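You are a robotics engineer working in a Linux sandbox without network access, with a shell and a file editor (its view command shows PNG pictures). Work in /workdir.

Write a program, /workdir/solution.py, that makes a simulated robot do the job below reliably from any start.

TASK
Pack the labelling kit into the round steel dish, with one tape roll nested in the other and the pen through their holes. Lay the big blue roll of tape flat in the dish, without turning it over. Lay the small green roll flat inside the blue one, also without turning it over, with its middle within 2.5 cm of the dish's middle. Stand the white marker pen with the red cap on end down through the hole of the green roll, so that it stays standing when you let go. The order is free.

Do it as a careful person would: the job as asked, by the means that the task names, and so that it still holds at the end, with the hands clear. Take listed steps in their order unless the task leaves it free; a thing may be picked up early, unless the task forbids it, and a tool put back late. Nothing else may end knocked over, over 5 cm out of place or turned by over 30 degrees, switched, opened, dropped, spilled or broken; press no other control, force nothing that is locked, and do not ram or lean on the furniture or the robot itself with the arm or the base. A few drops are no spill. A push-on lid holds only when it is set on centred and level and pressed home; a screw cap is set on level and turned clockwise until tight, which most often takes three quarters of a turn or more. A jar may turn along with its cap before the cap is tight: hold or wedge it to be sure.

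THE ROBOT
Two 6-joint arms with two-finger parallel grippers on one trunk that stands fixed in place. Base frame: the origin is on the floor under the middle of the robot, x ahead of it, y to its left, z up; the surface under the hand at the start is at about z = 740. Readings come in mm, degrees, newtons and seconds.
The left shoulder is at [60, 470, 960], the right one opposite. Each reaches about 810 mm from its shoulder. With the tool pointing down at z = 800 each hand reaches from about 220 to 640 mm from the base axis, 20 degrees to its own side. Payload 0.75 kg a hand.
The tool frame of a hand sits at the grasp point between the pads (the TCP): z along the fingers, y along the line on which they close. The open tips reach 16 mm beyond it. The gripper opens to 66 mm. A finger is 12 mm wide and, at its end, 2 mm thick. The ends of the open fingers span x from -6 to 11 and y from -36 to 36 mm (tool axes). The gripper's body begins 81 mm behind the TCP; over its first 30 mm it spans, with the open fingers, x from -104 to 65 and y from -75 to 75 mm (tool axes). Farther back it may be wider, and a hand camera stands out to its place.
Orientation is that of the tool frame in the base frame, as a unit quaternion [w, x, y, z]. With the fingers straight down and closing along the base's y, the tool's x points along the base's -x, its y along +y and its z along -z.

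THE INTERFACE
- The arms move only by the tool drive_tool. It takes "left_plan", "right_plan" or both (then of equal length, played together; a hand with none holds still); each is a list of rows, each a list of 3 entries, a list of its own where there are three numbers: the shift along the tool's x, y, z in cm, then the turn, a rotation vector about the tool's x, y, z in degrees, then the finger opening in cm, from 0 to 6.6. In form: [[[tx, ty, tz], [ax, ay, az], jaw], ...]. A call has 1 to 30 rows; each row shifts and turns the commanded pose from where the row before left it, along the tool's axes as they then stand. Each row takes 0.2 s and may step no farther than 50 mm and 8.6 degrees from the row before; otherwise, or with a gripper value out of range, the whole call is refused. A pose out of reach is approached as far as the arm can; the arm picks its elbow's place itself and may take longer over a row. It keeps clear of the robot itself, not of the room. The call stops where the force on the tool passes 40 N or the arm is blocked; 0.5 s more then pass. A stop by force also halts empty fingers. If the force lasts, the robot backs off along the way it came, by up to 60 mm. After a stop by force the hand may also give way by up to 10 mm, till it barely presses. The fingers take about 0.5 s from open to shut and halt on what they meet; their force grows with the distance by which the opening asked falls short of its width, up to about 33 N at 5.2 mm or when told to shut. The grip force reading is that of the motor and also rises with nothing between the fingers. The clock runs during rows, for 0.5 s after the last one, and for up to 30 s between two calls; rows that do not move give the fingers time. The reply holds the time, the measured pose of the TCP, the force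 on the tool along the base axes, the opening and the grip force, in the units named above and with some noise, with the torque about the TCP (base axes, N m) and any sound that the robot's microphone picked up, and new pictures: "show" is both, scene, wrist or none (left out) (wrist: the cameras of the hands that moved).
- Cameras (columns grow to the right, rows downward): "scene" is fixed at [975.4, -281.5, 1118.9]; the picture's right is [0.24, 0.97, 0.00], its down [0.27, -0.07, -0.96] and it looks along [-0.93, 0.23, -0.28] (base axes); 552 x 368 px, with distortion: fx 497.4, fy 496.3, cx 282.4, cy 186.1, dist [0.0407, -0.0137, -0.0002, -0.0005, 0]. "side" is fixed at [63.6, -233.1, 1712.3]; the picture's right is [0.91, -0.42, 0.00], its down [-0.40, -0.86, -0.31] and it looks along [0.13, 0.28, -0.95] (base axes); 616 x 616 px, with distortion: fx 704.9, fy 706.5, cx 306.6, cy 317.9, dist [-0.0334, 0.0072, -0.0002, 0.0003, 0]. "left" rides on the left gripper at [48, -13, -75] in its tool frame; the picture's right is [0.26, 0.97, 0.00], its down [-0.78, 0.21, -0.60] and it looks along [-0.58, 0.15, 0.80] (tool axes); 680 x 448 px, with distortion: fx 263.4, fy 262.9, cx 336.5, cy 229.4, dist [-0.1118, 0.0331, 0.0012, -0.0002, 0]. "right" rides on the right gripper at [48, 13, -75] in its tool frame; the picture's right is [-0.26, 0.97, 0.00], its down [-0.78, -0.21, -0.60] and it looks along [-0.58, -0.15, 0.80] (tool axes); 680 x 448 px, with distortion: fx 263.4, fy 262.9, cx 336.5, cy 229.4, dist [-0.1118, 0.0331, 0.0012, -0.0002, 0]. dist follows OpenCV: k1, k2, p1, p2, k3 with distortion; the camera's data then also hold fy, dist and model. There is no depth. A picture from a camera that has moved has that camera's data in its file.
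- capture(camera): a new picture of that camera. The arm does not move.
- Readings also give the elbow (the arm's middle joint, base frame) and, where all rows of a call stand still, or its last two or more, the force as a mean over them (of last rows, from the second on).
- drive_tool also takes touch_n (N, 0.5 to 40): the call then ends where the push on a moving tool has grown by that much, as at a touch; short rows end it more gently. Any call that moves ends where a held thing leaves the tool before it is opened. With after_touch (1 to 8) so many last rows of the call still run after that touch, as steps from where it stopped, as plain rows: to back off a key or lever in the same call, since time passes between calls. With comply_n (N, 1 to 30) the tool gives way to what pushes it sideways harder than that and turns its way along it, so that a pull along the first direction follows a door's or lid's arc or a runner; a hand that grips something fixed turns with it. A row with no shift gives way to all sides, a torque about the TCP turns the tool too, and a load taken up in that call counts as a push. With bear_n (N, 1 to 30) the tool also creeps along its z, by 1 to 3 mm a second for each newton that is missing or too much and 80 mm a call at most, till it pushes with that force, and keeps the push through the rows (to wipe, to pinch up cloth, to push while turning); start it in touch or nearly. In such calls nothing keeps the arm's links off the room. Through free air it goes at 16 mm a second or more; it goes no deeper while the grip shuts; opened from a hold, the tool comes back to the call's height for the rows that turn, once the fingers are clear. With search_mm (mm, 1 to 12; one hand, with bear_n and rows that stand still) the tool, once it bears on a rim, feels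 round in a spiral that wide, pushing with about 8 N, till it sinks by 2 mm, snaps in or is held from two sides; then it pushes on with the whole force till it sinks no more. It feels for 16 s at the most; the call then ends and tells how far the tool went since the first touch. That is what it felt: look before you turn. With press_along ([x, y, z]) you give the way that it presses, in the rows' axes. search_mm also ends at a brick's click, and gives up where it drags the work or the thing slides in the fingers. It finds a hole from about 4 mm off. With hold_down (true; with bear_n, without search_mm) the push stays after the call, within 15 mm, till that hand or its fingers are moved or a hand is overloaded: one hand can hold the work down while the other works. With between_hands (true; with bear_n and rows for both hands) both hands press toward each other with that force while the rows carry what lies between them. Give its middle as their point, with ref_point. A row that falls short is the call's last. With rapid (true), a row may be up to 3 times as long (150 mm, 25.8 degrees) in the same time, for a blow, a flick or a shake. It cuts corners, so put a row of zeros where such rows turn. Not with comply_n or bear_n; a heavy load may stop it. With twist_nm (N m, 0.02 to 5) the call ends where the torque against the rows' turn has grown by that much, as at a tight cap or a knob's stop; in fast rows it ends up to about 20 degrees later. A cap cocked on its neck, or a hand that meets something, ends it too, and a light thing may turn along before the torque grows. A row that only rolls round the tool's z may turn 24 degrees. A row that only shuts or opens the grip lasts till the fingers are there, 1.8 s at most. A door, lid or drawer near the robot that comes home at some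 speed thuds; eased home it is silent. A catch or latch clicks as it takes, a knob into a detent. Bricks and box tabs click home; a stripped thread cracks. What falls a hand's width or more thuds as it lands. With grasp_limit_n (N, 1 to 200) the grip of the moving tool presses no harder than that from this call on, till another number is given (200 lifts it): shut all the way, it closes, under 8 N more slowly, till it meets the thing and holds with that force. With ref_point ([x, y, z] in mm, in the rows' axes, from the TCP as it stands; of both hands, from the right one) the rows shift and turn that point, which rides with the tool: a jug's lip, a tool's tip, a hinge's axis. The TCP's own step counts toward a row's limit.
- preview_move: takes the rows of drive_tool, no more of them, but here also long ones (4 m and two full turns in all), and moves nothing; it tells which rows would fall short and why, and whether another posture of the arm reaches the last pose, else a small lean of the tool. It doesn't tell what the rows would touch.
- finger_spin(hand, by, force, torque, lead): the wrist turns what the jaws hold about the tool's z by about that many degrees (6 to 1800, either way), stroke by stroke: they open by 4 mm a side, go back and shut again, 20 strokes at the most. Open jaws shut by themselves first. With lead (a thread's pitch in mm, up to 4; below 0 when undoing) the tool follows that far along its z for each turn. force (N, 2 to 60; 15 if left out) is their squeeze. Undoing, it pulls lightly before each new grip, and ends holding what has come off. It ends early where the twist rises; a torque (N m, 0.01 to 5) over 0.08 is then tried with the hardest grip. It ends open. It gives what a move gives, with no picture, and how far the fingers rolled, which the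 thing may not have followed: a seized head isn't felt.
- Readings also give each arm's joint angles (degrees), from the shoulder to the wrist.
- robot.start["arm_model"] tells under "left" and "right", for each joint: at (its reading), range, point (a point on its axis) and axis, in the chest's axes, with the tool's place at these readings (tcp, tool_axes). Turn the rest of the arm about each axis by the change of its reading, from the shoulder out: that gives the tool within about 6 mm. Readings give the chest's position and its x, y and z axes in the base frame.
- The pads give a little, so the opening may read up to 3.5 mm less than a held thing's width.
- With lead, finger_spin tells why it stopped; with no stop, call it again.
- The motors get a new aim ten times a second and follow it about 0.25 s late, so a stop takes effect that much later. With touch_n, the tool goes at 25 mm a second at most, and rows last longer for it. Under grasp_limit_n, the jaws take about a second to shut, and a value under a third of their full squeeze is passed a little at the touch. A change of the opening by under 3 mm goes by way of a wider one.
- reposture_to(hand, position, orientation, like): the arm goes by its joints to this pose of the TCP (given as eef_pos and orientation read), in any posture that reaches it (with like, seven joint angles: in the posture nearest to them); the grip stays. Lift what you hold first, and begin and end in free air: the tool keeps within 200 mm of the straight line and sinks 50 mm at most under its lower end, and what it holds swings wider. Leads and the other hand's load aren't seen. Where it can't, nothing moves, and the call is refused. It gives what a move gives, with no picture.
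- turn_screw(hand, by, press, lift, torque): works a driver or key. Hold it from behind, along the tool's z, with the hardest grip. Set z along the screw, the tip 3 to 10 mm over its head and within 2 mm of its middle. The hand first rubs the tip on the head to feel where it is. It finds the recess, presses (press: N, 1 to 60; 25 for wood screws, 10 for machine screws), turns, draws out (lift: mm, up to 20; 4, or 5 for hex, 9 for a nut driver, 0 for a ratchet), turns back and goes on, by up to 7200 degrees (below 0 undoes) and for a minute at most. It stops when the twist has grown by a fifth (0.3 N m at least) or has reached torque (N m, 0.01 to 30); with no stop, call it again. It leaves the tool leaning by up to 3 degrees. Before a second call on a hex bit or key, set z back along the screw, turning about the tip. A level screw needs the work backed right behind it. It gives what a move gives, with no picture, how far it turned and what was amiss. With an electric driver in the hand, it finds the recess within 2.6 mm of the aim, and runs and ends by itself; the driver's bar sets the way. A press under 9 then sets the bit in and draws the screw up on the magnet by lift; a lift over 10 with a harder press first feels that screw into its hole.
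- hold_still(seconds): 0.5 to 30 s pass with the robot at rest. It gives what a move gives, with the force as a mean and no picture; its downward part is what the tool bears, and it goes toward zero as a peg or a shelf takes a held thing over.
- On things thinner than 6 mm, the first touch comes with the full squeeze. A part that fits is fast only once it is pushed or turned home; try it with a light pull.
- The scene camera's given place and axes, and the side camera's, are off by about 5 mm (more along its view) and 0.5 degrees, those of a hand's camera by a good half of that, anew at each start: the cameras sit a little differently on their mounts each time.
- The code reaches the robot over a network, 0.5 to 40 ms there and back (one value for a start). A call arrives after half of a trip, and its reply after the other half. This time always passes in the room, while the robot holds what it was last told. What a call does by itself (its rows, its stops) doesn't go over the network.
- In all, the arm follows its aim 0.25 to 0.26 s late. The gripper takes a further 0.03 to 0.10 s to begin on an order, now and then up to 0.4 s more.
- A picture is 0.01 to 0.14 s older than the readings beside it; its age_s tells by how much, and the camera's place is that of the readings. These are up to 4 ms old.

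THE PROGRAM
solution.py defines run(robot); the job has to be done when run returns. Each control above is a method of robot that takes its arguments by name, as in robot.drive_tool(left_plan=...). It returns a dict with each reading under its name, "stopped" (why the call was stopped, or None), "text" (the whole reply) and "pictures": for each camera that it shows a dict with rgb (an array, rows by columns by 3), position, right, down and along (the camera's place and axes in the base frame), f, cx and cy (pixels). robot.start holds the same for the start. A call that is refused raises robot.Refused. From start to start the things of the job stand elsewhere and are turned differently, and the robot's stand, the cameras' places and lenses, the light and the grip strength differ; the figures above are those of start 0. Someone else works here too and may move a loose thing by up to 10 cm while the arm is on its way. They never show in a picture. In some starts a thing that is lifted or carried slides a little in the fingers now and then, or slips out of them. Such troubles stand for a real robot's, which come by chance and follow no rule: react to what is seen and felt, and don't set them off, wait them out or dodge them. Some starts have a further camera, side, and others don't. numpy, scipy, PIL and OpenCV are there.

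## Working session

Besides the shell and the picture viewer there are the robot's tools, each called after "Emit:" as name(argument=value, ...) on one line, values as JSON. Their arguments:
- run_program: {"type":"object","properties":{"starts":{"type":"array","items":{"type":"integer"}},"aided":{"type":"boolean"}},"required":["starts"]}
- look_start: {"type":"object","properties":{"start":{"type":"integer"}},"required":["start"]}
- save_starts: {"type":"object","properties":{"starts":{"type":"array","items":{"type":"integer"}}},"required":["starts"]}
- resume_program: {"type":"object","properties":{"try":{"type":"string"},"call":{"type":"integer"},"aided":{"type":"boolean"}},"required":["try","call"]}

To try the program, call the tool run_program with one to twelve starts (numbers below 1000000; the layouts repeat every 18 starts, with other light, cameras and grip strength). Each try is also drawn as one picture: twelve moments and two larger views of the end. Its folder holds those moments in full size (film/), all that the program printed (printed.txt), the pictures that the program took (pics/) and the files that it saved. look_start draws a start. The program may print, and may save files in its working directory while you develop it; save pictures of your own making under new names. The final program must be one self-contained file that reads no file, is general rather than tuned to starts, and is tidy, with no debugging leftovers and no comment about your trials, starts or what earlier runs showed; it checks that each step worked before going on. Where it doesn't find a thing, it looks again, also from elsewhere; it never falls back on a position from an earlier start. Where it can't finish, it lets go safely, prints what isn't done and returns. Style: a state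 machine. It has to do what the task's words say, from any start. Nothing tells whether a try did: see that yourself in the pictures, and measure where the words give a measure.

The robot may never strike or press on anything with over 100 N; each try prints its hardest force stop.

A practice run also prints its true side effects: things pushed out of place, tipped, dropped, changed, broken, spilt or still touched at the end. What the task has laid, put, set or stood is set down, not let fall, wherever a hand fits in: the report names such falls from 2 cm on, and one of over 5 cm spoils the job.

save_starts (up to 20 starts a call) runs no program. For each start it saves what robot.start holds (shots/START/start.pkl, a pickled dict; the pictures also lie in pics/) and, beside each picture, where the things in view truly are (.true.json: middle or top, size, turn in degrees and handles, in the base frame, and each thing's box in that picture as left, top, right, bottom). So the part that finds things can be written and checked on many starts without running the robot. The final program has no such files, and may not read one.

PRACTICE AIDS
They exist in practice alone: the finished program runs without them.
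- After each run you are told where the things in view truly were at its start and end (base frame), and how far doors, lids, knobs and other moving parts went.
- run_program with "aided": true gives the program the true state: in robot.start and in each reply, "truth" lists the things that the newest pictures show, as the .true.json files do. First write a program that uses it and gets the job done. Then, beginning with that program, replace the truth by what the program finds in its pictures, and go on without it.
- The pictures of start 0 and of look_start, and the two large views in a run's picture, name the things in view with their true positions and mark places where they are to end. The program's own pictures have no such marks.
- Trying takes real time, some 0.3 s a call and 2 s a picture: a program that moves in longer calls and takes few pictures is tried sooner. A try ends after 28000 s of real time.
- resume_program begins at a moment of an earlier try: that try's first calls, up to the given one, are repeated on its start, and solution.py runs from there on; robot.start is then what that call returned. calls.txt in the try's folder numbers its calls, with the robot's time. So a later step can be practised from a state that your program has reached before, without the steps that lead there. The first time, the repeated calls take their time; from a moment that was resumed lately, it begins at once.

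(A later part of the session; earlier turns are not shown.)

```bash
cd /workdir; cat src/p1_vision.py
```

```text
# ---------------------------------------------------------------- pictures

class View:
    """A picture with its camera."""

    def __init__(self, picture):
        self.rgb = np.asarray(picture["rgb"], np.float32)
        self.place = np.array(picture["position"], float)
        u, _, vt = np.linalg.svd(np.column_stack([picture["right"], picture["down"], picture["along"]]))
        self.axes = u @ vt
        self.focal = np.array([picture["f"], picture.get("fy", picture["f"])])
        self.centre = np.array([picture["cx"], picture["cy"]])
        self.dist = np.array(picture.get("dist", np.zeros(5)), float)

    def moved(self, rotation=np.eye(3), pivot=0.0, shift=0.0):
        """The same picture, with its camera turned about a pivot and shifted."""
        view = copy.copy(self)
        view.place = rotation @ (self.place - pivot) + pivot + shift
        view.axes = rotation @ self.axes
        return view

    def project(self, points):
        local = (points - self.place) @ self.axes
        depth = np.maximum(local[..., 2], np.linalg.norm(local[..., :2], axis=-1) / 1.9)
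        x, y = local[..., 0] / depth, local[..., 1] / depth
        k1, k2, p1, p2, k3 = self.dist
        r2 = x * x + y * y
        gain = 1 + r2 * (k1 + r2 * (k2 + r2 * k3))
        return np.stack([x * gain + 2 * p1 * x * y + p2 * (r2 + 2 * x * x),
                         y * gain + 2 * p2 * x * y + p1 * (r2 + 2 * y * y)], -1) * self.focal + self.centre

    def rays(self, pixels):
        matrix = np.array([[self.focal[0], 0, self.centre[0]], [0, self.focal[1], self.centre[1]], [0, 0, 1]])
        flat = cv2.undistortPointsIter(np.array(pixels, float).reshape(-1, 1, 2), matrix, self.dist, None, None,
                                       (cv2.TERM_CRITERIA_COUNT, 30, 0)).reshape(-1, 2)
        return unit(np.column_stack([flat, np.ones(len(flat))])) @ self.axes.T

    def meets(self, ray, z):
        """Where a ray comes down to the height z; far away if it doesn't."""
        return self.place + ray * (z - self.place[2]) / min(ray[2], -1e-3)

    def colours(self, pixels):
        pixels = pixels.astype(np.float32)
        return cv2.remap(self.rgb, pixels[..., 0], pixels[..., 1], cv2.INTER_LINEAR)

    def shows(self, pixels):
        return ((pixels > 3) & (pixels < np.array(self.rgb.shape[1::-1]) - 4)).all(-1)


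def tint(rgb, colour):
    """How strongly pixels have a colour: over 1 they count as having it."""
    r, g, b = np.moveaxis(rgb, -1, 0)
    total = r + g + b + 20
    if colour == "blue":
        return (b - r) / total / 0.05
    if colour == "green":
        return (g - (2 * r + b) / 3) / total / 0.06
    return (r - np.maximum(g, b)) / total / 0.17


# ---------------------------------------------------------------- outlines and their fit to pictures

# Points on an edge, the edge's direction, the way out of the thing, and what lies on its inner side:
# a colour, "dark" or None for any contrast.
Edge = namedtuple("Edge", "points along out inside")
Fit = namedtuple("Fit", "pose support")


def circle_edge(centre, radius, axis, radials, out, inside):
    return Edge(centre + radius * radials, np.cross(axis, radials), np.broadcast_to(out, radials.shape), inside)


def line_edge(start, end, count, out, inside):
    points = np.linspace(start, end, count)
    return Edge(points, np.broadcast_to(unit(end - start), points.shape), np.broadcast_to(out, points.shape), inside)


def roll_outline(name, pose, eye):
    roll = ROLLS[name]
    radials = spokes(pose.axis, 96)
    near = radials[radials @ (eye - pose.point) - roll.outer > 0.3 * np.linalg.norm(eye - pose.point)]
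    return {"core": circle_edge(pose.point, roll.core, pose.axis, radials, -radials, name),
            "top": circle_edge(pose.point, roll.outer, pose.axis, radials, radials, name),
            "foot": circle_edge(pose.point - roll.height * pose.axis, roll.outer, pose.axis, near, near, name)}


def dish_outline(pose, eye):
    radials = spokes(pose.axis, 96)

    def circle(radius, depth, inside_rim):
        centre = pose.point - depth * pose.axis
        points = centre + radius * radials
        through = points + (eye - points) * depth / ((eye - centre) @ pose.axis)
        gap = DISH_RADIUS - np.linalg.norm(through - pose.point, axis=1)
        shown = radials[gap > 7 if inside_rim else gap < -5]
        return circle_edge(centre, radius, pose.axis, shown, shown, "steel")

    return {"rim": circle_edge(pose.point, DISH_RADIUS, pose.axis, radials, radials, "steel"),
            "floor": circle(DISH_FLOOR_RADIUS, DISH_DEPTH, True), "foot": circle(DISH_FOOT_RADIUS, DISH_FOOT_DEPTH, False)}


def pen_outline(pose, eye):
    tail, axis = pose
    offset = across(eye - tail, axis)
    toward, level = unit(offset), (eye - tail) @ axis
    sideways = np.cross(axis, toward)
    phase = np.radians(np.linspace(-60, 60, 9))
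    arc = np.outer(np.cos(phase), toward) + np.outer(np.sin(phase), sideways)
    edges = {"tail": circle_edge(tail, PEN_PLUG_RADIUS, axis, arc if level > 0 else -arc, -axis, "red"),
             "plug end": circle_edge(tail + PEN_PLUG * axis, PEN_PLUG_RADIUS, axis, arc, axis, "red"),
             "collar": circle_edge(tail + PEN_COLLAR * axis, PEN_RADIUS, axis, arc, -axis, None),
             "tip": circle_edge(tail + PEN_LENGTH * axis, PEN_TIP_RADIUS, axis,
                                arc if level < PEN_LENGTH else -arc, axis, "red")}
    for part, start, end, radius, count, inside in (("plug", 2.0, PEN_PLUG - 2, PEN_PLUG_RADIUS, 5, "red"),
                                                    ("barrel", PEN_PLUG + 4, PEN_CAP - 6, PEN_RADIUS, 20, None),
                                                    ("cap", PEN_CAP + 3, PEN_LENGTH - 7, PEN_CAP_RADIUS, 10, "red")):
        lean = radius / np.linalg.norm(offset)
        for side in (-1, 1):
            out = lean * toward + side * np.sqrt(max(1 - lean ** 2, 0)) * sideways
            edges[f"{part} {side}"] = line_edge(tail + start * axis + radius * out,
                                                tail + end * axis + radius * out, count, out, inside)
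    return edges


def finger_outline(pose, eye):
    """The tips of the fully open fingers, in the tool's frame."""
    edges = {}
    for side in (-1, 1):
        for part, start, end, count, out in (("end", (0, 0, 16.3), (8, 0, 16.3), 6, (0, -1, 1)),
                                             ("inner", (-3.1, 0.4, 12), (-13.4, 3.3, -16), 14, (-1, -1, 0)),
                                             ("outer", (8.7, 5.6, 12), (12, 12.3, -4), 12, (1, 0, 0.5))):
            mirror, root = np.array([1, side, 1]), pose.point + side * FULL_OPENING / 2 * LEFT
            edges[f"{part} {side}"] = line_edge(root + mirror * start, root + mirror * end, count, mirror * out, "dark")
    return edges


def outline_of(name):
    if name in ROLLS:
        return lambda pose, eye: roll_outline(name, pose, eye)
    return pen_outline if name == "pen" else dish_outline


def find_edge(view, edge, reach):
    """Look for an edge within reach pixels of where it should be.

    Gives the points at which it shows, the picture's normals there and the pixels found.
    """
    pixels = view.project(edge.points)
    normals = unit(view.project(edge.points + 0.1 * edge.along) - pixels)[:, ::-1] * [1, -1]
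    normals *= np.sign(((view.project(edge.points + 0.1 * edge.out) - pixels) * normals).sum(1))[:, None]
    steps = np.arange(-reach - 2, reach + 2.1, 0.5)
    profile = view.colours(pixels[:, None] + steps[:, None] * normals[:, None])
    inner, outer = profile[:, :-8], profile[:, 8:]
    steps = steps[4:-4]
    contrast = np.linalg.norm(profile[:, 6:-2] - profile[:, 2:-6], axis=-1)
    merit = contrast
    if edge.inside == "steel":
        likely = np.max([tint(rgb, colour) for rgb in (inner, outer) for colour in ROLLS], axis=0) < 2
        merit = np.minimum(contrast, 60) * np.exp(steps / 20)
    elif edge.inside == "dark":
        likely = (inner.mean(-1) < 110) & (outer.mean(-1) > 1.4 * inner.mean(-1))
    elif edge.inside:
        shaded = (outer.sum(-1) < 0.8 * inner.sum(-1)) & (edge.inside in ROLLS)
        likely = (tint(inner, edge.inside) > 1) & ((tint(outer, edge.inside) < 0.8) | shaded)
    else:
        likely = True
    peak = np.zeros(contrast.shape, bool)
    peak[:, 1:-1] = (contrast[:, 1:-1] >= contrast[:, :-2]) & (contrast[:, 1:-1] > contrast[:, 2:])
    merit = merit * (likely & peak & (contrast > 10)) / (1 + (steps / reach) ** 2)
    rows, best = np.arange(len(pixels)), merit.argmax(1).clip(1, len(steps) - 2)
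    before, at, after = (contrast[rows, best + k] for k in (-1, 0, 1))
    offset = steps[best] + 0.25 * (before - after) / np.minimum(before - 2 * at + after, -1e-6)
    found = pixels + offset[:, None] * normals
    good = (merit[rows, best] > 0) & view.shows(found)
    return edge.points[good], normals[good], found[good]


def fit_outline(outline, views, guess, slack=(15, 15, 15), lean=10.0, reaches=(8, 5, 3, 2, 2)):
    """Fit a pose to the edges in one or more views; slack and lean say how far off the guess may be.

    Gives the pose and, for each view, the share of each part of the outline that the view bears out.
    """
    pose = guess
    prior = 1 / np.r_[slack, np.radians([lean] * 3)] ** 2
    for reach in reaches:
        rows, misses, owners = [np.zeros((0, 6))], [np.zeros(0)], []
        outlines = [outline(pose, view.place) for view in views]
        for index, view in enumerate(views):
            for part, edge in outlines[index].items():
                if len(edge.points):
                    points, normals, found = find_edge(view, edge, reach)
                    pixels = view.project(points)
                    slope = np.einsum("kni,ni->nk", view.project(points + np.eye(3)[:, None] * 0.1) - pixels,
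                                      normals) * 10
                    rows.append(np.column_stack([slope, np.cross(points - pose.point, slope)]))
                    misses.append(((found - pixels) * normals).sum(1))
                    owners += [(index, part)] * len(points)
        rows, misses = np.vstack(rows), np.concatenate(misses)
        back = np.r_[guess.point - pose.point, np.cross(pose.axis, guess.axis)]
        step = np.zeros(6)
        for scale in np.geomspace(reach / 2, reach / 5, 8):
            weights = 1 / (1 + ((misses - rows @ step) / scale) ** 2) ** 2 / (3 * scale) ** 2
            step = np.linalg.solve(rows.T @ (rows * weights[:, None]) + np.diag(prior),
                                   rows.T @ (weights * misses) + prior * back)
        pose = Pose(pose.point + step[:3], turn(np.degrees(step[3:])) @ pose.axis)
    borne = Counter(owner for owner, miss in zip(owners, misses - rows @ step) if abs(miss) < 0.8)
    return pose, [{part: borne[index, part] / max(len(edge.points), 1) for part, edge in edges.items()}
                  for index, edges in enumerate(outlines)]


def support(name, shares):
    """How well a view bears out a fit: from 1 on it is believed."""
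    if name in ROLLS:
        return min(shares["core"] / 0.3, shares["top"] / 0.25)
    if name == "dish":
        return (shares["rim"] + max(shares["floor"], shares["foot"]) / 2) / 0.6
    barrel = (shares["barrel -1"] + shares["barrel 1"]) / 2
    plug = (shares["plug end"] + shares["tail"]) / 2
    cap = (max(shares["cap -1"], shares["cap 1"]) + max(shares["tip"], shares["collar"])) / 2
    return min(max(plug, barrel), cap) * (1 + plug / 3) / 0.45


def best_fit(name, views, guesses, slack=(15, 15, 15), lean=8.0):
    """The best of the fits from several guesses, favouring the first one's slope; None if none is believed."""
    fits = [fit_outline(outline_of(name), views, guess, slack, lean) for guess in guesses]
    fits = [Fit(pose, np.prod([support(name, each) for each in shares]) ** (1 / len(views))) for pose, shares in fits]
    return max((fit for fit in fits if fit.support >= 1), default=None,
               key=lambda fit: fit.support - abs(fit.pose.axis[2] - guesses[0].axis[2]))


# ---------------------------------------------------------------- finding things

def plan_view(view, z, bounds, cell):
    """The picture laid out on a level plane: the grid's points, their colours and whether they are in view."""
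    x, y = np.meshgrid(np.arange(bounds[0], bounds[1], cell), np.arange(bounds[2], bounds[3], cell), indexing="ij")
    grid = np.stack([x, y, np.full(x.shape, z)], -1)
    pixels = view.project(grid)
    return grid, view.colours(pixels), view.shows(pixels)


def round_guesses(name, view, z, bounds):
    """The likeliest poses of a roll or the dish that lies level with its top at z."""
    cell = 2.0
    margin = DISH_RADIUS + 10
    grid, colours, seen = plan_view(view, z, np.add(bounds, margin * np.array([-1, 1, -1, 1])), cell)
    x, y = np.mgrid[-40:41, -40:41] * cell
    radius = np.hypot(x, y)

    def band(inner, outer):
        mask = (radius >= inner) & (radius < outer)
        return mask / mask.sum()

    if name in ROLLS:
        roll = ROLLS[name]
        kernel = band(roll.core, roll.outer) - band(roll.core - 12, roll.core) - band(roll.outer, roll.outer + 8) / 2
        score = cv2.filter2D((tint(colours, name) > 1).astype(float), -1, kernel)
    else:
        dx, dy = np.gradient(cv2.GaussianBlur(np.log(colours.mean(-1) + 20), (0, 0), 0.7))
        weight = cv2.erode(seen.astype(np.uint8), np.ones((7, 7))) / (dx * dx + dy * dy + 0.03 ** 2)
        ring, phase = band(DISH_RADIUS - 5, DISH_RADIUS + 3), 2 * np.arctan2(y, x)
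        score = (cv2.filter2D(((dx * dx - dy * dy) * weight).astype(float), -1, ring * np.cos(phase))
                 + cv2.filter2D((2 * dx * dy * weight).astype(float), -1, ring * np.sin(phase)))
    within = ((grid[..., 0] >= bounds[0]) & (grid[..., 0] <= bounds[1])
              & (grid[..., 1] >= bounds[2]) & (grid[..., 1] <= bounds[3]))
    peaks = within & (score > 0.15) & (score >= cv2.dilate(score, np.ones((15, 15))))
    return [Pose(point, UP) for point in grid[peaks][np.argsort(-score[peaks])[:2]]]


def red_patches(view):
    """The red patches, largest first, each as the rays round its border."""
    mask = cv2.morphologyEx((tint(view.rgb, "red") > 1).astype(np.uint8), cv2.MORPH_CLOSE, np.ones((3, 3)))
    borders = cv2.findContours(mask, cv2.RETR_EXTERNAL, cv2.CHAIN_APPROX_NONE)[0]
    borders = sorted(borders, key=cv2.contourArea, reverse=True)[:30]
    return [view.rays(border) for border in borders if cv2.contourArea(border) >= 3]


def paired_guesses(view, z):
    """Poses of the pen, lying level at z, for which two red patches would be its plug and its cap."""
    points = [view.meets(patch.mean(0), z) for patch in red_patches(view)]
    return [Pose((plug + cap) / 2 - unit(cap - plug) * (PEN_PLUG + PEN_CAP + PEN_LENGTH) / 4, unit(cap - plug))
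            for cap in points for plug in points
            if abs(np.linalg.norm(cap - plug) / ((PEN_LENGTH + PEN_CAP - PEN_PLUG) / 2) - 1) < 0.25]


def cap_guesses(view, z):
    """Poses of the pen, lying level at z or turned any way, for which a red patch would be its cap."""
    caps = []
    for rays in red_patches(view)[:6]:
        axes = swing(UP, unit(rays.mean(0)))
        local = rays @ axes
        centre, sides, degrees = cv2.minAreaRect((local[:, :2] / local[:, 2:] * view.focal[0]).astype(np.float32))
        width, length = np.sort(np.add(sides, 1)) / view.focal[0]
        ray = axes @ unit(np.r_[centre, view.focal[0]])
        along = axes @ heading(degrees + 90 * (sides[1] > sides[0]))
        level = unit(np.cross(np.cross(ray, along), UP))
        caps += [(view.meets(ray, z), level), (view.meets(ray, z), -level)]
        for cos, sin, _ in map(heading, (40, 65, 90, 115, 140, 220, 245, 270, 295, 320)):
            distance = ((PEN_LENGTH - PEN_CAP) * abs(sin) + 2 * PEN_TIP_RADIUS * abs(cos)) / length
            if abs(width * distance / (2 * PEN_CAP_RADIUS) - 1) < 0.3:
                caps.append((view.place + distance * ray, unit(cos * ray + sin * along)))
    return [Pose(cap - (PEN_CAP + PEN_LENGTH) / 2 * axis, axis) for cap, axis in caps]


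def guesses_near(name, view, expected, spread):
    """Poses worth a fit, within spread of the expected one."""
    centre = middle(name, expected)
    if name == "pen":
        guesses = paired_guesses(view, centre[2]) + cap_guesses(view, centre[2])
    else:
        bounds = centre[[0, 0, 1, 1]] + spread * np.array([-1, 1, -1, 1])
        guesses = [guess for rise in (-15, 0, 15) for guess in round_guesses(name, view, centre[2] + rise, bounds)]
    return [guess for guess in guesses if np.linalg.norm(middle(name, guess) - centre) < spread]


def seek(name, views, expected, spread):
    """Measure a thing that is within spread of where it is expected. Gives its fit, or None."""
    guesses = [guess for view in views for guess in guesses_near(name, view, expected, spread)]
    return best_fit(name, views, [expected] + guesses)


def levelled(view, pose):
    """A view and a flat thing's pose in it, both turned about the camera so that the thing is level."""
    rotation = swing(pose.axis, UP)
    return view.moved(rotation, view.place), Pose(view.place + rotation @ (pose.point - view.place), UP)


def measure(views, where, base):
    """Measure things in two views that are brought into register on the blue roll.

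    The poses are given in a frame in which the base, the dish or the blue roll, is level and at its known height.
    """
    rings = [seek("blue", [view], where["blue"], 130) for view in views]
    if not all(rings):
        return {}
    blue = Pose(np.mean([ring.pose.point for ring in rings], axis=0), unit(sum(ring.pose.axis for ring in rings)))
    views = [view.moved(swing(ring.pose.axis, blue.axis), ring.pose.point, blue.point - ring.pose.point)
             for view, ring in zip(views, rings)]
    seen = {"blue": blue}
    for name, expected in where.items():
        if name != "blue":
            expected = Pose(expected.point + (blue.point - where["blue"].point) * UP, expected.axis)
            if fit := seek(name, views, expected, 130):
                seen[name] = fit.pose
    if base not in seen:
        return {}
    pivot, rotation = seen[base].point, swing(seen[base].axis, UP)
    origin = np.r_[pivot[:2], where[base].point[2]]
    return {name: Pose(origin + rotation @ (pose.point - pivot), rotation @ pose.axis) for name, pose in seen.items()}
```

```bash
cd /workdir; cat src/p2_arm.py src/p3_plan.py; cat dev/trace.py
```

```text
# ---------------------------------------------------------------- the arms

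JOINTS = [0, 1, 3, 4, 5, 6]                     # the readings that belong to real joints
FOREARM_TO_TOOL = turn(90 * LEFT)
# Corners of the hand's body in the tool's frame: motor housing, camera, finger rail and wrist.
BODY = np.array([(x, side * y, z) for side in (-1, 1)
                 for x, y, z in ((-104, 25, -81), (-104, 25, -140), (65, 25, -70), (-25, 75, -81), (25, 75, -81),
                                 (-45, 45, -150), (45, 45, -150), (-45, 45, -220), (45, 45, -220))], float)
TIPS = np.array([(0, side * 36, FINGER_REACH) for side in (-1, 1)], float)


class Room:
    """What the hands keep above: small things on the table, the dish, the pen, the trunk and gear round the bench."""

    def __init__(self, where):
        self.where = where

    def headroom(self, points):
        x, y, z = points.T
        top = np.full(len(points), TABLE_Z + 35)
        if dish := self.where.get("dish"):
            top[level_distance(points, dish.point) < DISH_RADIUS + 45] = TABLE_Z + DISH_HEIGHT + 10
        if (pen := self.where.get("pen")) and not lies(pen):
            top[level_distance(points, middle("pen", pen)) < 70] = pen.point[2] + PEN_LENGTH + 25
        top[x < TRUNK_FRONT + 20] = TRUNK_TOP + 20
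        far = max([BENCH[1] - 40] + [pose.point[0] + 130 for pose in self.where.values()])
        top[(x > far) | (abs(y) > BENCH[3] - 40)] = TABLE_Z + 160
        return (z - top).min()


def on_hand(points, hand):
    return hand.point + points @ hand.axes.T


class Arm:
    """One arm with its hand and camera. Its wrist is always bent the same way, well clear of straight."""

    def __init__(self, robot, side, room):
        self.robot, self.side, self.room = robot, side, room
        model = robot.start["arm_model"][side]
        points = np.array(model["point"])
        upper = points[3] - points[1]
        self.shoulder = robot.start["chest position"] + points[1]
        self.lengths = np.linalg.norm([upper, points[5] - points[3], model["tcp"] - points[5]], axis=1)
        self.crook = angle(upper, UP) * np.sign(upper[0]) - model["at"][1]
        self.mirror = model["axis"][0][2]
        self.limits = np.array(model["range"])[JOINTS].T
        # A joint rests within `slack` of its command less `trim`; both are refined from each move.
        self.trim = np.array([0.0, -0.3, 0.0, 0.0, 0.0, 0.0])
        self.slack = np.array([0.15, 0.85, 0.4, 0.5, 0.3, 0.5])
        self.camera_shift = np.zeros(3)
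        self.jaw = FULL_OPENING
        self.read(robot.start)
        self.command = self.joints
        self.calibrate(robot.start["pictures"][side])

    # Kinematics

    def forward(self, joints):
        waist, shoulder, elbow, roll, bend, spin = joints
        plane = turn(self.mirror * waist * UP)
        forearm = plane @ turn((shoulder + elbow - 90) * LEFT)
        axes = (forearm @ turn(self.mirror * roll * AHEAD) @ turn(bend * LEFT) @ turn(self.mirror * spin * AHEAD)
                @ FOREARM_TO_TOOL)
        links = np.array([(plane @ turn((shoulder + self.crook) * LEFT))[:, 2], forearm[:, 0], axes[:, 2]])
        return Hand(self.shoulder + self.lengths @ links, axes)

    def wrist(self, hand):
        """The way from the shoulder to the wrist."""
        return hand.point - self.lengths[2] * hand.axes[:, 2] - self.shoulder

    def inverse(self, hand):
        """The joint angles for a hand, which is drawn in toward the shoulder if it is out of reach."""
        upper, lower, _ = self.lengths
        wrist = self.wrist(hand)
        span = min(np.linalg.norm(wrist), upper + lower - 3)
        waist = np.degrees(np.arctan2(wrist[1], wrist[0]))
        shoulder = angle(wrist, UP) - np.degrees(np.arccos((upper ** 2 + span ** 2 - lower ** 2) / (2 * upper * span)))
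        elbow = np.degrees(np.arccos((span ** 2 - upper ** 2 - lower ** 2) / (2 * upper * lower)))
        rest = (turn(waist * UP) @ turn((shoulder + elbow - 90) * LEFT)).T @ hand.axes @ FOREARM_TO_TOOL.T
        roll, spin = np.degrees([np.arctan2(rest[1, 0], -rest[2, 0]), np.arctan2(rest[0, 1], rest[0, 2])])
        return np.array([self.mirror * waist, shoulder - self.crook, elbow + self.crook,
                         self.mirror * roll, angle(rest[:, 0], AHEAD), self.mirror * spin])

    def ease(self, hand):
        """How much room the arm has at this hand, in degrees and mm; below 0 it can't work there."""
        joints, corners = self.inverse(hand), on_hand(BODY, hand)
        return min((joints - self.limits[0]).min() - 8, (self.limits[1] - joints).min() - 8, joints[4] - 20,
                   self.lengths[:2].sum() - np.linalg.norm(self.wrist(hand)) - 15,
                   level_distance(corners, self.shoulder).min() - 130, self.room.headroom(corners))

    def hull(self, hand):
        """Points that stand for the hand and the forearm."""
        shoulder = self.inverse(hand)[:2]
        elbow = self.shoulder + self.lengths[0] * (turn(self.mirror * shoulder[0] * UP)
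                                                   @ turn((shoulder[1] + self.crook) * LEFT))[:, 2]
        return np.vstack([on_hand(BODY, hand), on_hand(TIPS, hand),
                          np.linspace(self.shoulder + self.wrist(hand), elbow, 6)])

    # Motion

    def read(self, reply):
        w, x, y, z = reply[self.side + "_orientation"]
        self.hand = Hand(np.array(reply[self.side + "_eef_pos"], float), Rotation.from_quat([x, y, z, w]).as_matrix())
        self.joints = self.inverse(self.hand)
        self.opening = reply[self.side + "_opening"]

    def drive(self, path):
        """Command a path of joint angles. False if the robot ended it early."""
        hands = [self.forward(self.command)]
        for start, end in zip([self.command] + path, path):
            last, goal = hands[-1], self.forward(end)
            pieces = 1 + int(max(np.linalg.norm(goal.point - last.point) / 40,
                                 np.linalg.norm(turn_between(last.axes, goal.axes)) / 7))
            hands += [self.forward(joints) for joints in np.linspace(start, end, pieces + 1)[1:]]
        rows = [[(a.axes.T @ (b.point - a.point) / 10).tolist(), (a.axes.T @ turn_between(a.axes, b.axes)).tolist(),
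                 self.jaw / 10] for a, b in zip(hands, hands[1:])]
        for first in range(0, len(rows), 30):
            reply = self.robot.drive_tool(**{self.side + "_plan": rows[first:first + 30]})
            self.read(reply)
            if reply["stopped"] or "out of reach" in reply["text"]:
                self.command = self.joints
                return False
        self.command = path[-1]
        return True

    def route(self, goal, step):
        """Hands along the straight line to the goal, turned the way that the joints would turn them."""
        end = self.inverse(goal)
        count = 1 + int(max(np.linalg.norm(goal.point - self.hand.point) / step, abs(end - self.joints).max() / 6,
                            np.linalg.norm(turn_between(self.hand.axes, goal.axes)) / 5))
        return [Hand(point, self.forward(joints).axes) for point, joints
                in zip(np.linspace(self.hand.point, goal.point, count + 1), np.linspace(self.joints, end, count + 1))]

    def move(self, goal, step=25.0, touching=False):
        """Move straight to the goal, leading each joint by its friction. False if the robot ended it early."""
        path = np.clip([self.inverse(hand) for hand in self.route(goal, step)],
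                       self.limits[0] + 4, self.limits[1] - 4)
        ways = np.clip(np.diff(path, axis=0) * (len(path) - 1) / 0.15, -1, 1)
        led = list(path[1:] + self.trim + ways * self.slack)
        if not self.drive(led + led[-1:] * 2 + [path[-1] + self.trim]):
            return False
        miss = path[-1] - self.joints
        if not touching:
            miss = 0.3 * np.clip(miss, -1, 1)
            self.trim = np.clip(self.trim + miss, -2, 2)
            self.slack = np.clip(self.slack + miss * ways[-1], 0, 1.5)
        return True

    def travel(self, goal, load=np.zeros((0, 3))):
        """Move to the goal, over whatever may be in the way of the hand and its load."""
        points = np.vstack([BODY, TIPS, load])
        lift = -min(self.room.headroom(on_hand(points, hand)) for hand in self.route(goal, 25.0))
        stops = [raised(self.hand, lift), raised(goal, lift)] if lift > 0 else []
        return all(self.move(stop) for stop in stops + [goal])

    def park(self):
        """Rise, then go to the arm's own side with the fingers open."""
        home = Hand(np.array([300.0, np.sign(self.shoulder[1]) * 350.0, TABLE_Z + 260]), hand_axes(0))
        for _ in range(3):
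            if np.linalg.norm(self.hand.point - home.point) < 20:
                return
            if self.hand.point[2] < home.point[2] - 40:
                self.move(raised(self.hand, min(home.point[2] - 30 - self.hand.point[2], 70)))
            self.jaw = FULL_OPENING
            self.travel(home)

    def set_jaw(self, opening):
        self.jaw = opening
        return self.drive([self.command] * 3)

    # The camera

    def calibrate(self, picture):
        """Find how the camera sits on its mount, from where the open fingers show."""
        view = View(picture).moved(self.hand.axes.T, self.hand.point, -self.hand.point)
        pose, (shares,) = fit_outline(finger_outline, [view], Pose(np.zeros(3), UP), (20, 20, 20), 0.01,
                                      (24, 16, 8, 5, 3, 2))
        if np.mean(list(shares.values())) > 0.6:
            self.camera_shift = -pose.point

    def look(self):
        reply = self.robot.drive_tool(**{self.side + "_plan": [[[0, 0, 0], [0, 0, 0], self.jaw / 10]]}, show="wrist")
        self.read(reply)
        picture = reply["pictures"][self.side]
        if self.opening > FULL_OPENING - 1:
            self.calibrate(picture)
        return View(picture).moved(shift=self.hand.axes @ self.camera_shift)


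# ---------------------------------------------------------------- planning

# base: what the thing goes into. anchor: the ring on which the watching camera gets its bearings.
# width: the thing between the fingers. gape: their opening on the way in.
# shy: how far off its base's middle a roll is set, to leave room for the finger outside its wall.
Thing = namedtuple("Thing", "base anchor width gape shy")
THINGS = {"blue": Thing("dish", "dish", 18.0, 40.0, 2.0),
          "green": Thing("blue", "blue", 13.6, 33.0, 5.0),
          "pen": Thing("green", "blue", 17.0, 33.0, 0.0)}
# How high a thing's point is above what it rests on.
HEIGHTS = {"dish": DISH_HEIGHT, "blue": ROLLS["blue"].height, "green": ROLLS["green"].height, "pen": PEN_RADIUS}
PEN_HOLD = 78.0                 # the fingers take the barrel this far from the tail
LOOK_DISTANCE = 115.0           # the hand first looks at a thing from this far back
HOVER = 55.0                    # a thing arrives this high over its seat
AWKWARD = 130.0                 # from this cost on, a plan with a stop on the table is tried as well

# rest: the hand that lays the thing down on the way, if it can't go straight to its seat.
Plan = namedtuple("Plan", "cost arm grip pick rest")
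# A hand, its joint angles and its cost.
Option = namedtuple("Option", "hand joints cost")


def grips(name):
    """The ways to hold a thing, as its pose in the tool's frame, each with its cost."""
    for side in (-1, 1):
        if name in ROLLS:
            roll = ROLLS[name]
            wall = np.array([FINGER_MIDDLE, side * (roll.outer + roll.hole) / 2, FINGER_REACH - roll.bite * 2 / 3])
            for tilt in range(-30, 31, 10):
                axis = turn(tilt * LEFT) @ -UP
                yield Pose(wall + roll.bite / 3 * axis, axis), abs(tilt)
        else:
            for tilt in (-33, -18, 0, 12, 18, 25, 33, 42):
                axis = turn(side * tilt * LEFT) @ (side * AHEAD)
                under = np.cross(side * axis, LEFT)
                corner = np.array([FINGER_MIDDLE + 4 * np.sign(under[0]), 0, FINGER_REACH])
                yield Pose((corner @ under - PEN_RADIUS) / under[2] * UP - PEN_HOLD * axis, axis), abs(tilt)


def hands_for(pose, grip):
    """The hands, all round, that have a thing in this pose by this grip. A lying pen is taken from above."""
    axes = hand_for(pose, grip, hand_axes(np.degrees(np.arctan2(pose.axis[1], pose.axis[0])))).axes
    hands = [hand_for(pose, grip, turn(degrees * pose.axis) @ axes) for degrees in range(0, 360, 10)]
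    return [hand for hand in hands if not lies(pose) or abs(hand.axes[2, 1]) < 0.4 and hand.axes[2, 2] < 0]


def seat(name, base_point):
    """Where a thing is to end."""
    return Pose(np.r_[base_point[:2], FLOOR_Z + (ROLLS[name].height if name in ROLLS else 0)], UP)


def on_table(name, spot):
    """The poses in which a thing can lie on a spot of the table."""
    point = np.r_[spot[:2], TABLE_Z + HEIGHTS[name]]
    if name in ROLLS:
        return [Pose(point, UP)]
    return [Pose(point - PEN_LENGTH / 2 * axis, axis) for axis in spokes(UP, 12)]


def lookout(name, pick):
    """The hand, short of the pick, that has the whole thing in its camera's view."""
    hand = backed(pick, LOOK_DISTANCE)
    if name in ROLLS:
        return hand
    return Hand(hand.point + 25 * hand.axes[:, 0], hand.axes @ turn(7 * LEFT))


def load_points(name, grip):
    """The lowest points of a held thing, in the tool's frame."""
    if name in ROLLS:
        return grip.point - ROLLS[name].height * grip.axis + ROLLS[name].outer * spokes(grip.axis, 8)
    return grip.point + np.outer([0, PEN_LENGTH], grip.axis)


def strain(ease):
    return 1.5 * max(25 - ease, 0)


def options(arm, pose, grip):
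    """The hands with which an arm can have a thing in this pose and lift it. Level finger tips cost least."""
    found = []
    for hand in hands_for(pose, grip):
        ease = arm.ease(hand)
        if ease >= 0 and (ease := min(ease, arm.ease(raised(hand, HOVER)) + 10)) >= 0:
            found.append(Option(hand, arm.inverse(hand), strain(ease) + 700 * hand.axes[2, 1] ** 2))
    return found


def seatings(arm, name, grip, dish):
    """The options for seating a thing; those on the arm's own side leave more room for the other hand."""
    return [option._replace(cost=option.cost - 15 * option.hand.axes[:, 2] @ unit(dish - arm.shoulder))
            for option in options(arm, seat(name, dish), grip)]


def ranked(choices, joints):
    """Options from the cheapest on, counting the turns of the wrist from the given joint angles."""
    return sorted((option._replace(cost=option.cost + 0.05 * abs(option.joints - joints)[3:].sum())
                   for option in choices), key=lambda option: option.cost)


def crowding(name, hand, where):
    """The cost of fingers that come down close to the other things."""
    tips = on_hand(np.array([(0, side * (THINGS[name].gape / 2 + 5), FINGER_REACH) for side in (-1, 1)]), hand)
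    gaps = [np.inf]
    for other, pose in where.items():
        if other == "pen" != name:
            gaps.append(level_distance(tips[:, None], np.linspace(pose.point, pose.point + PEN_LENGTH * pose.axis, 9))
                        .min() - PEN_RADIUS)
        elif other != name:
            radius = ROLLS[other].outer if other in ROLLS else DISH_RADIUS
            gaps.append(abs(level_distance(tips, pose.point) - radius).min())
    return 2 * max(25 - min(gaps), 0)


def cheapest(arms, name, where, ends_for):
    """The best plan for taking a thing up and bringing it to one of the ends; None if there is none."""
    plans = []
    for arm in arms:
        for grip, grip_cost in grips(name):
            picks = ranked(options(arm, where[name], grip), arm.joints)
            ends = ends_for(arm, grip) if picks else []
            for pick in picks if ends else []:
                end = ranked(ends, pick.joints)[0]
                plans.append(Plan(grip_cost + pick.cost + crowding(name, pick.hand, where) + end.cost,
                                  arm, grip, pick.hand, end.hand))
    return min(plans, key=lambda plan: plan.cost, default=None)


def plan_direct(arms, name, where):
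    plan = cheapest(arms, name, where, lambda arm, grip: seatings(arm, name, grip, where["dish"].point))
    return plan and plan._replace(rest=None)


def plan_job(arms, name, where, spot):
    """The best plan for a thing: straight to its seat or, if that is too awkward, by way of a free spot."""
    direct = plan_direct(arms, name, where)
    if direct and direct.cost < AWKWARD or spot is None:
        return direct
    onward = [(pose, plan.cost) for pose in on_table(name, spot)
              if (plan := plan_direct(arms, name, {**where, name: pose})) and plan.cost < AWKWARD]
    detour = cheapest(arms, name, where, lambda arm, grip: [option._replace(cost=option.cost + cost / 2)
                                                            for pose, cost in onward
                                                            for option in options(arm, pose, grip)])
    return min(filter(None, (direct, detour)), key=lambda plan: plan.cost, default=None)


def plan_stations(watcher, target, taken):
    """Up to three pairs of hands from which the watcher sees the target past its fingers, clear of the taken points."""
    elevation, aim = 36.0, 12.0
    stations = {}
    for head in range(0, 360, 10):
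        axes = hand_axes(head, 90 - elevation - aim)
        sight = hand_axes(head, 90 - elevation)[:, 2]
        options = []
        for distance in range(250, 400, 20):
            hand = Hand(target - distance * sight - axes @ CAMERA_PLACE, axes)
            ease = watcher.ease(hand)
            if ease >= 0 and np.linalg.norm(watcher.hull(hand)[:, None] - taken, axis=-1).min() > 80:
                options.append((distance + strain(ease), hand))
        if options:
            stations[head] = min(options, key=lambda option: option[0])
    pairs = []
    for head, (cost, hand) in stations.items():
        for apart in (30, 40, 50):
            if other := stations.get((head + apart) % 360):
                swinging = abs(watcher.inverse(hand) - watcher.inverse(other[1])).sum()
                pairs.append((cost + other[0] + 0.3 * swinging - apart, heading(head + apart / 2), [hand, other[1]]))
    chosen = []
    for _, facing, pair in sorted(pairs, key=lambda pair: pair[0]):
        if all(angle(facing, other) > 19 for other, _ in chosen):
            chosen.append((facing, pair))
    return [pair for _, pair in chosen[:3]]


# ================= development trace (not part of the final program)
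import pickle as _pk
np.set_printoptions(suppress=True, linewidth=200, precision=1)
_NAMES={'masking tape':'blue','insulating tape':'green','steel parts dish':'dish','marker pen':'pen'}
class _Robot:
    def __init__(s, r): s.r=r; s.start=r.start; s.Refused=r.Refused; s.n=0; s.log=[]; s.last=r.start; s.pics=0
    def _call(s, f, **k):
        s.n+=1; rep=getattr(s.r,f)(**k); s.last=rep if f!='capture' else s.last
        s.log.append((f,k,rep))
        if rep['stopped'] or 'reach' in rep['text'] or 'sound' in rep['text']:
            print('  !! call',s.n,rep['stopped'],[l for l in rep['text'].split('\n') if not l.startswith(('left_','right_','chest','time_s'))])
        if rep.get('pictures'):
            t={_NAMES[x['name']]:np.round(x['centre'],1).tolist() for x in rep.get('truth',[]) if x['name'] in _NAMES}
            print('  pic call',s.n,list(rep['pictures']),t or '')
        return rep
    def drive_tool(s, **k): return s._call('drive_tool', **k)
    def capture(s, **k): return s._call('capture', **k)
_move=Arm.move
def _tmove(self, goal, step=25.0, touching=False):
    ok=_move(self, goal, step, touching)
    print('  mv',self.robot.n,self.side[0],goal.point.round(),'err',(self.hand.point-goal.point).round(1),turn_between(goal.axes,self.hand.axes).round(1),'q',self.joints.round(),'o',self.opening,'F',np.round(self.robot.last[self.side+'_wrist_force']),'' if ok else 'EARLY')
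    return ok
Arm.move=_tmove
_best=best_fit
_FITS=[]
def best_fit(name, views, guesses, slack=(15,15,15), lean=8.0):
    fit=_best(name,views,guesses,slack,lean)
    if fit or len(guesses): _FITS.append((_R.n,name,len(views),fit and (fit.pose.point,fit.pose.axis,fit.support),[(v.place,v.axes) for v in views],[tuple(g) for g in guesses]))
    if _STATE[0]!='SEARCH' and (len(views)==2 or name=='blue' or _STATE[0] not in ('LOWER','INSPECT')): print('    fit',name,len(views),'%s %s s%.1f'%(fit.pose.point.round(1),(fit.pose.axis*57.3).round(1),fit.support) if fit else 'NONE')
    return fit
_measure=measure
_MEAS=[]
def measure(views, where, base):
    seen=_measure(views,where,base)
    calls=[i+1 for i,l in enumerate(_R.log) if l[2].get('pictures')][-2:]
    _MEAS.append((calls,[(v.place,v.axes) for v in views],{k:tuple(v) for k,v in where.items()},base,{k:tuple(v) for k,v in seen.items()},_STATE[0]))
    T={_NAMES[x['name']]:x for x in _R.last.get('truth',[]) if x['name'] in _NAMES}
    if 'blue' in seen and 'blue' in T:
        H={'dish':20.5,'blue':12.5,'green':9.5,'pen':-67.5}
        c={k:v.point-H[k]*v.axis for k,v in seen.items()}
        print('    MEAS',{k:((c[k]-c['blue'])-(np.array(T[k]['centre'])-T['blue']['centre'])).round(1).tolist() for k in c if k in T and k!='blue'},{k:(round(angle(seen[k].axis,UP),1),T[k].get('tilt')) for k in c if k in T})
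    return seen
_STATE=['']
def _wrap(st):
    f=getattr(Job,st.name.lower())
    def g(self):
        _STATE[0]=st.name
        print(st.name,self.name,'call',_R.n,'t',_R.last['time_s'])
        r=f(self)
        if st.name=='SEARCH': print('  where',{k:(v.point.round(),v.axis.round(1)) for k,v in self.where.items()})
        if st.name=='FINISH': print('RESULT',sorted(self.done),dict(self.attempts),'calls',_R.n,'t',_R.last['time_s'],'shift',[a.camera_shift for a in self.arms])
        return r
    setattr(Job,st.name.lower(),g)
for _st in State: _wrap(_st)
def run(robot):
    global _R
    import io,sys,contextlib
    _R=_Robot(robot); buf=io.StringIO()
    try:
        with contextlib.redirect_stdout(buf): Job(_R).run()
    finally:
        open('trace.txt','w').write(buf.getvalue())
        _pk.dump(dict(start=robot.start,log=_R.log,fits=_FITS,meas=_MEAS),open('log.pkl','wb'))
        L=buf.getvalue().split('\n')
        print(' '.join(l.split()[0][:3].lower() for l in L if l[:1].isupper() and l.split()[0].isupper()))
        print('\n'.join(l for l in L if l.startswith(('RESULT','Not done','  !!'))))
```

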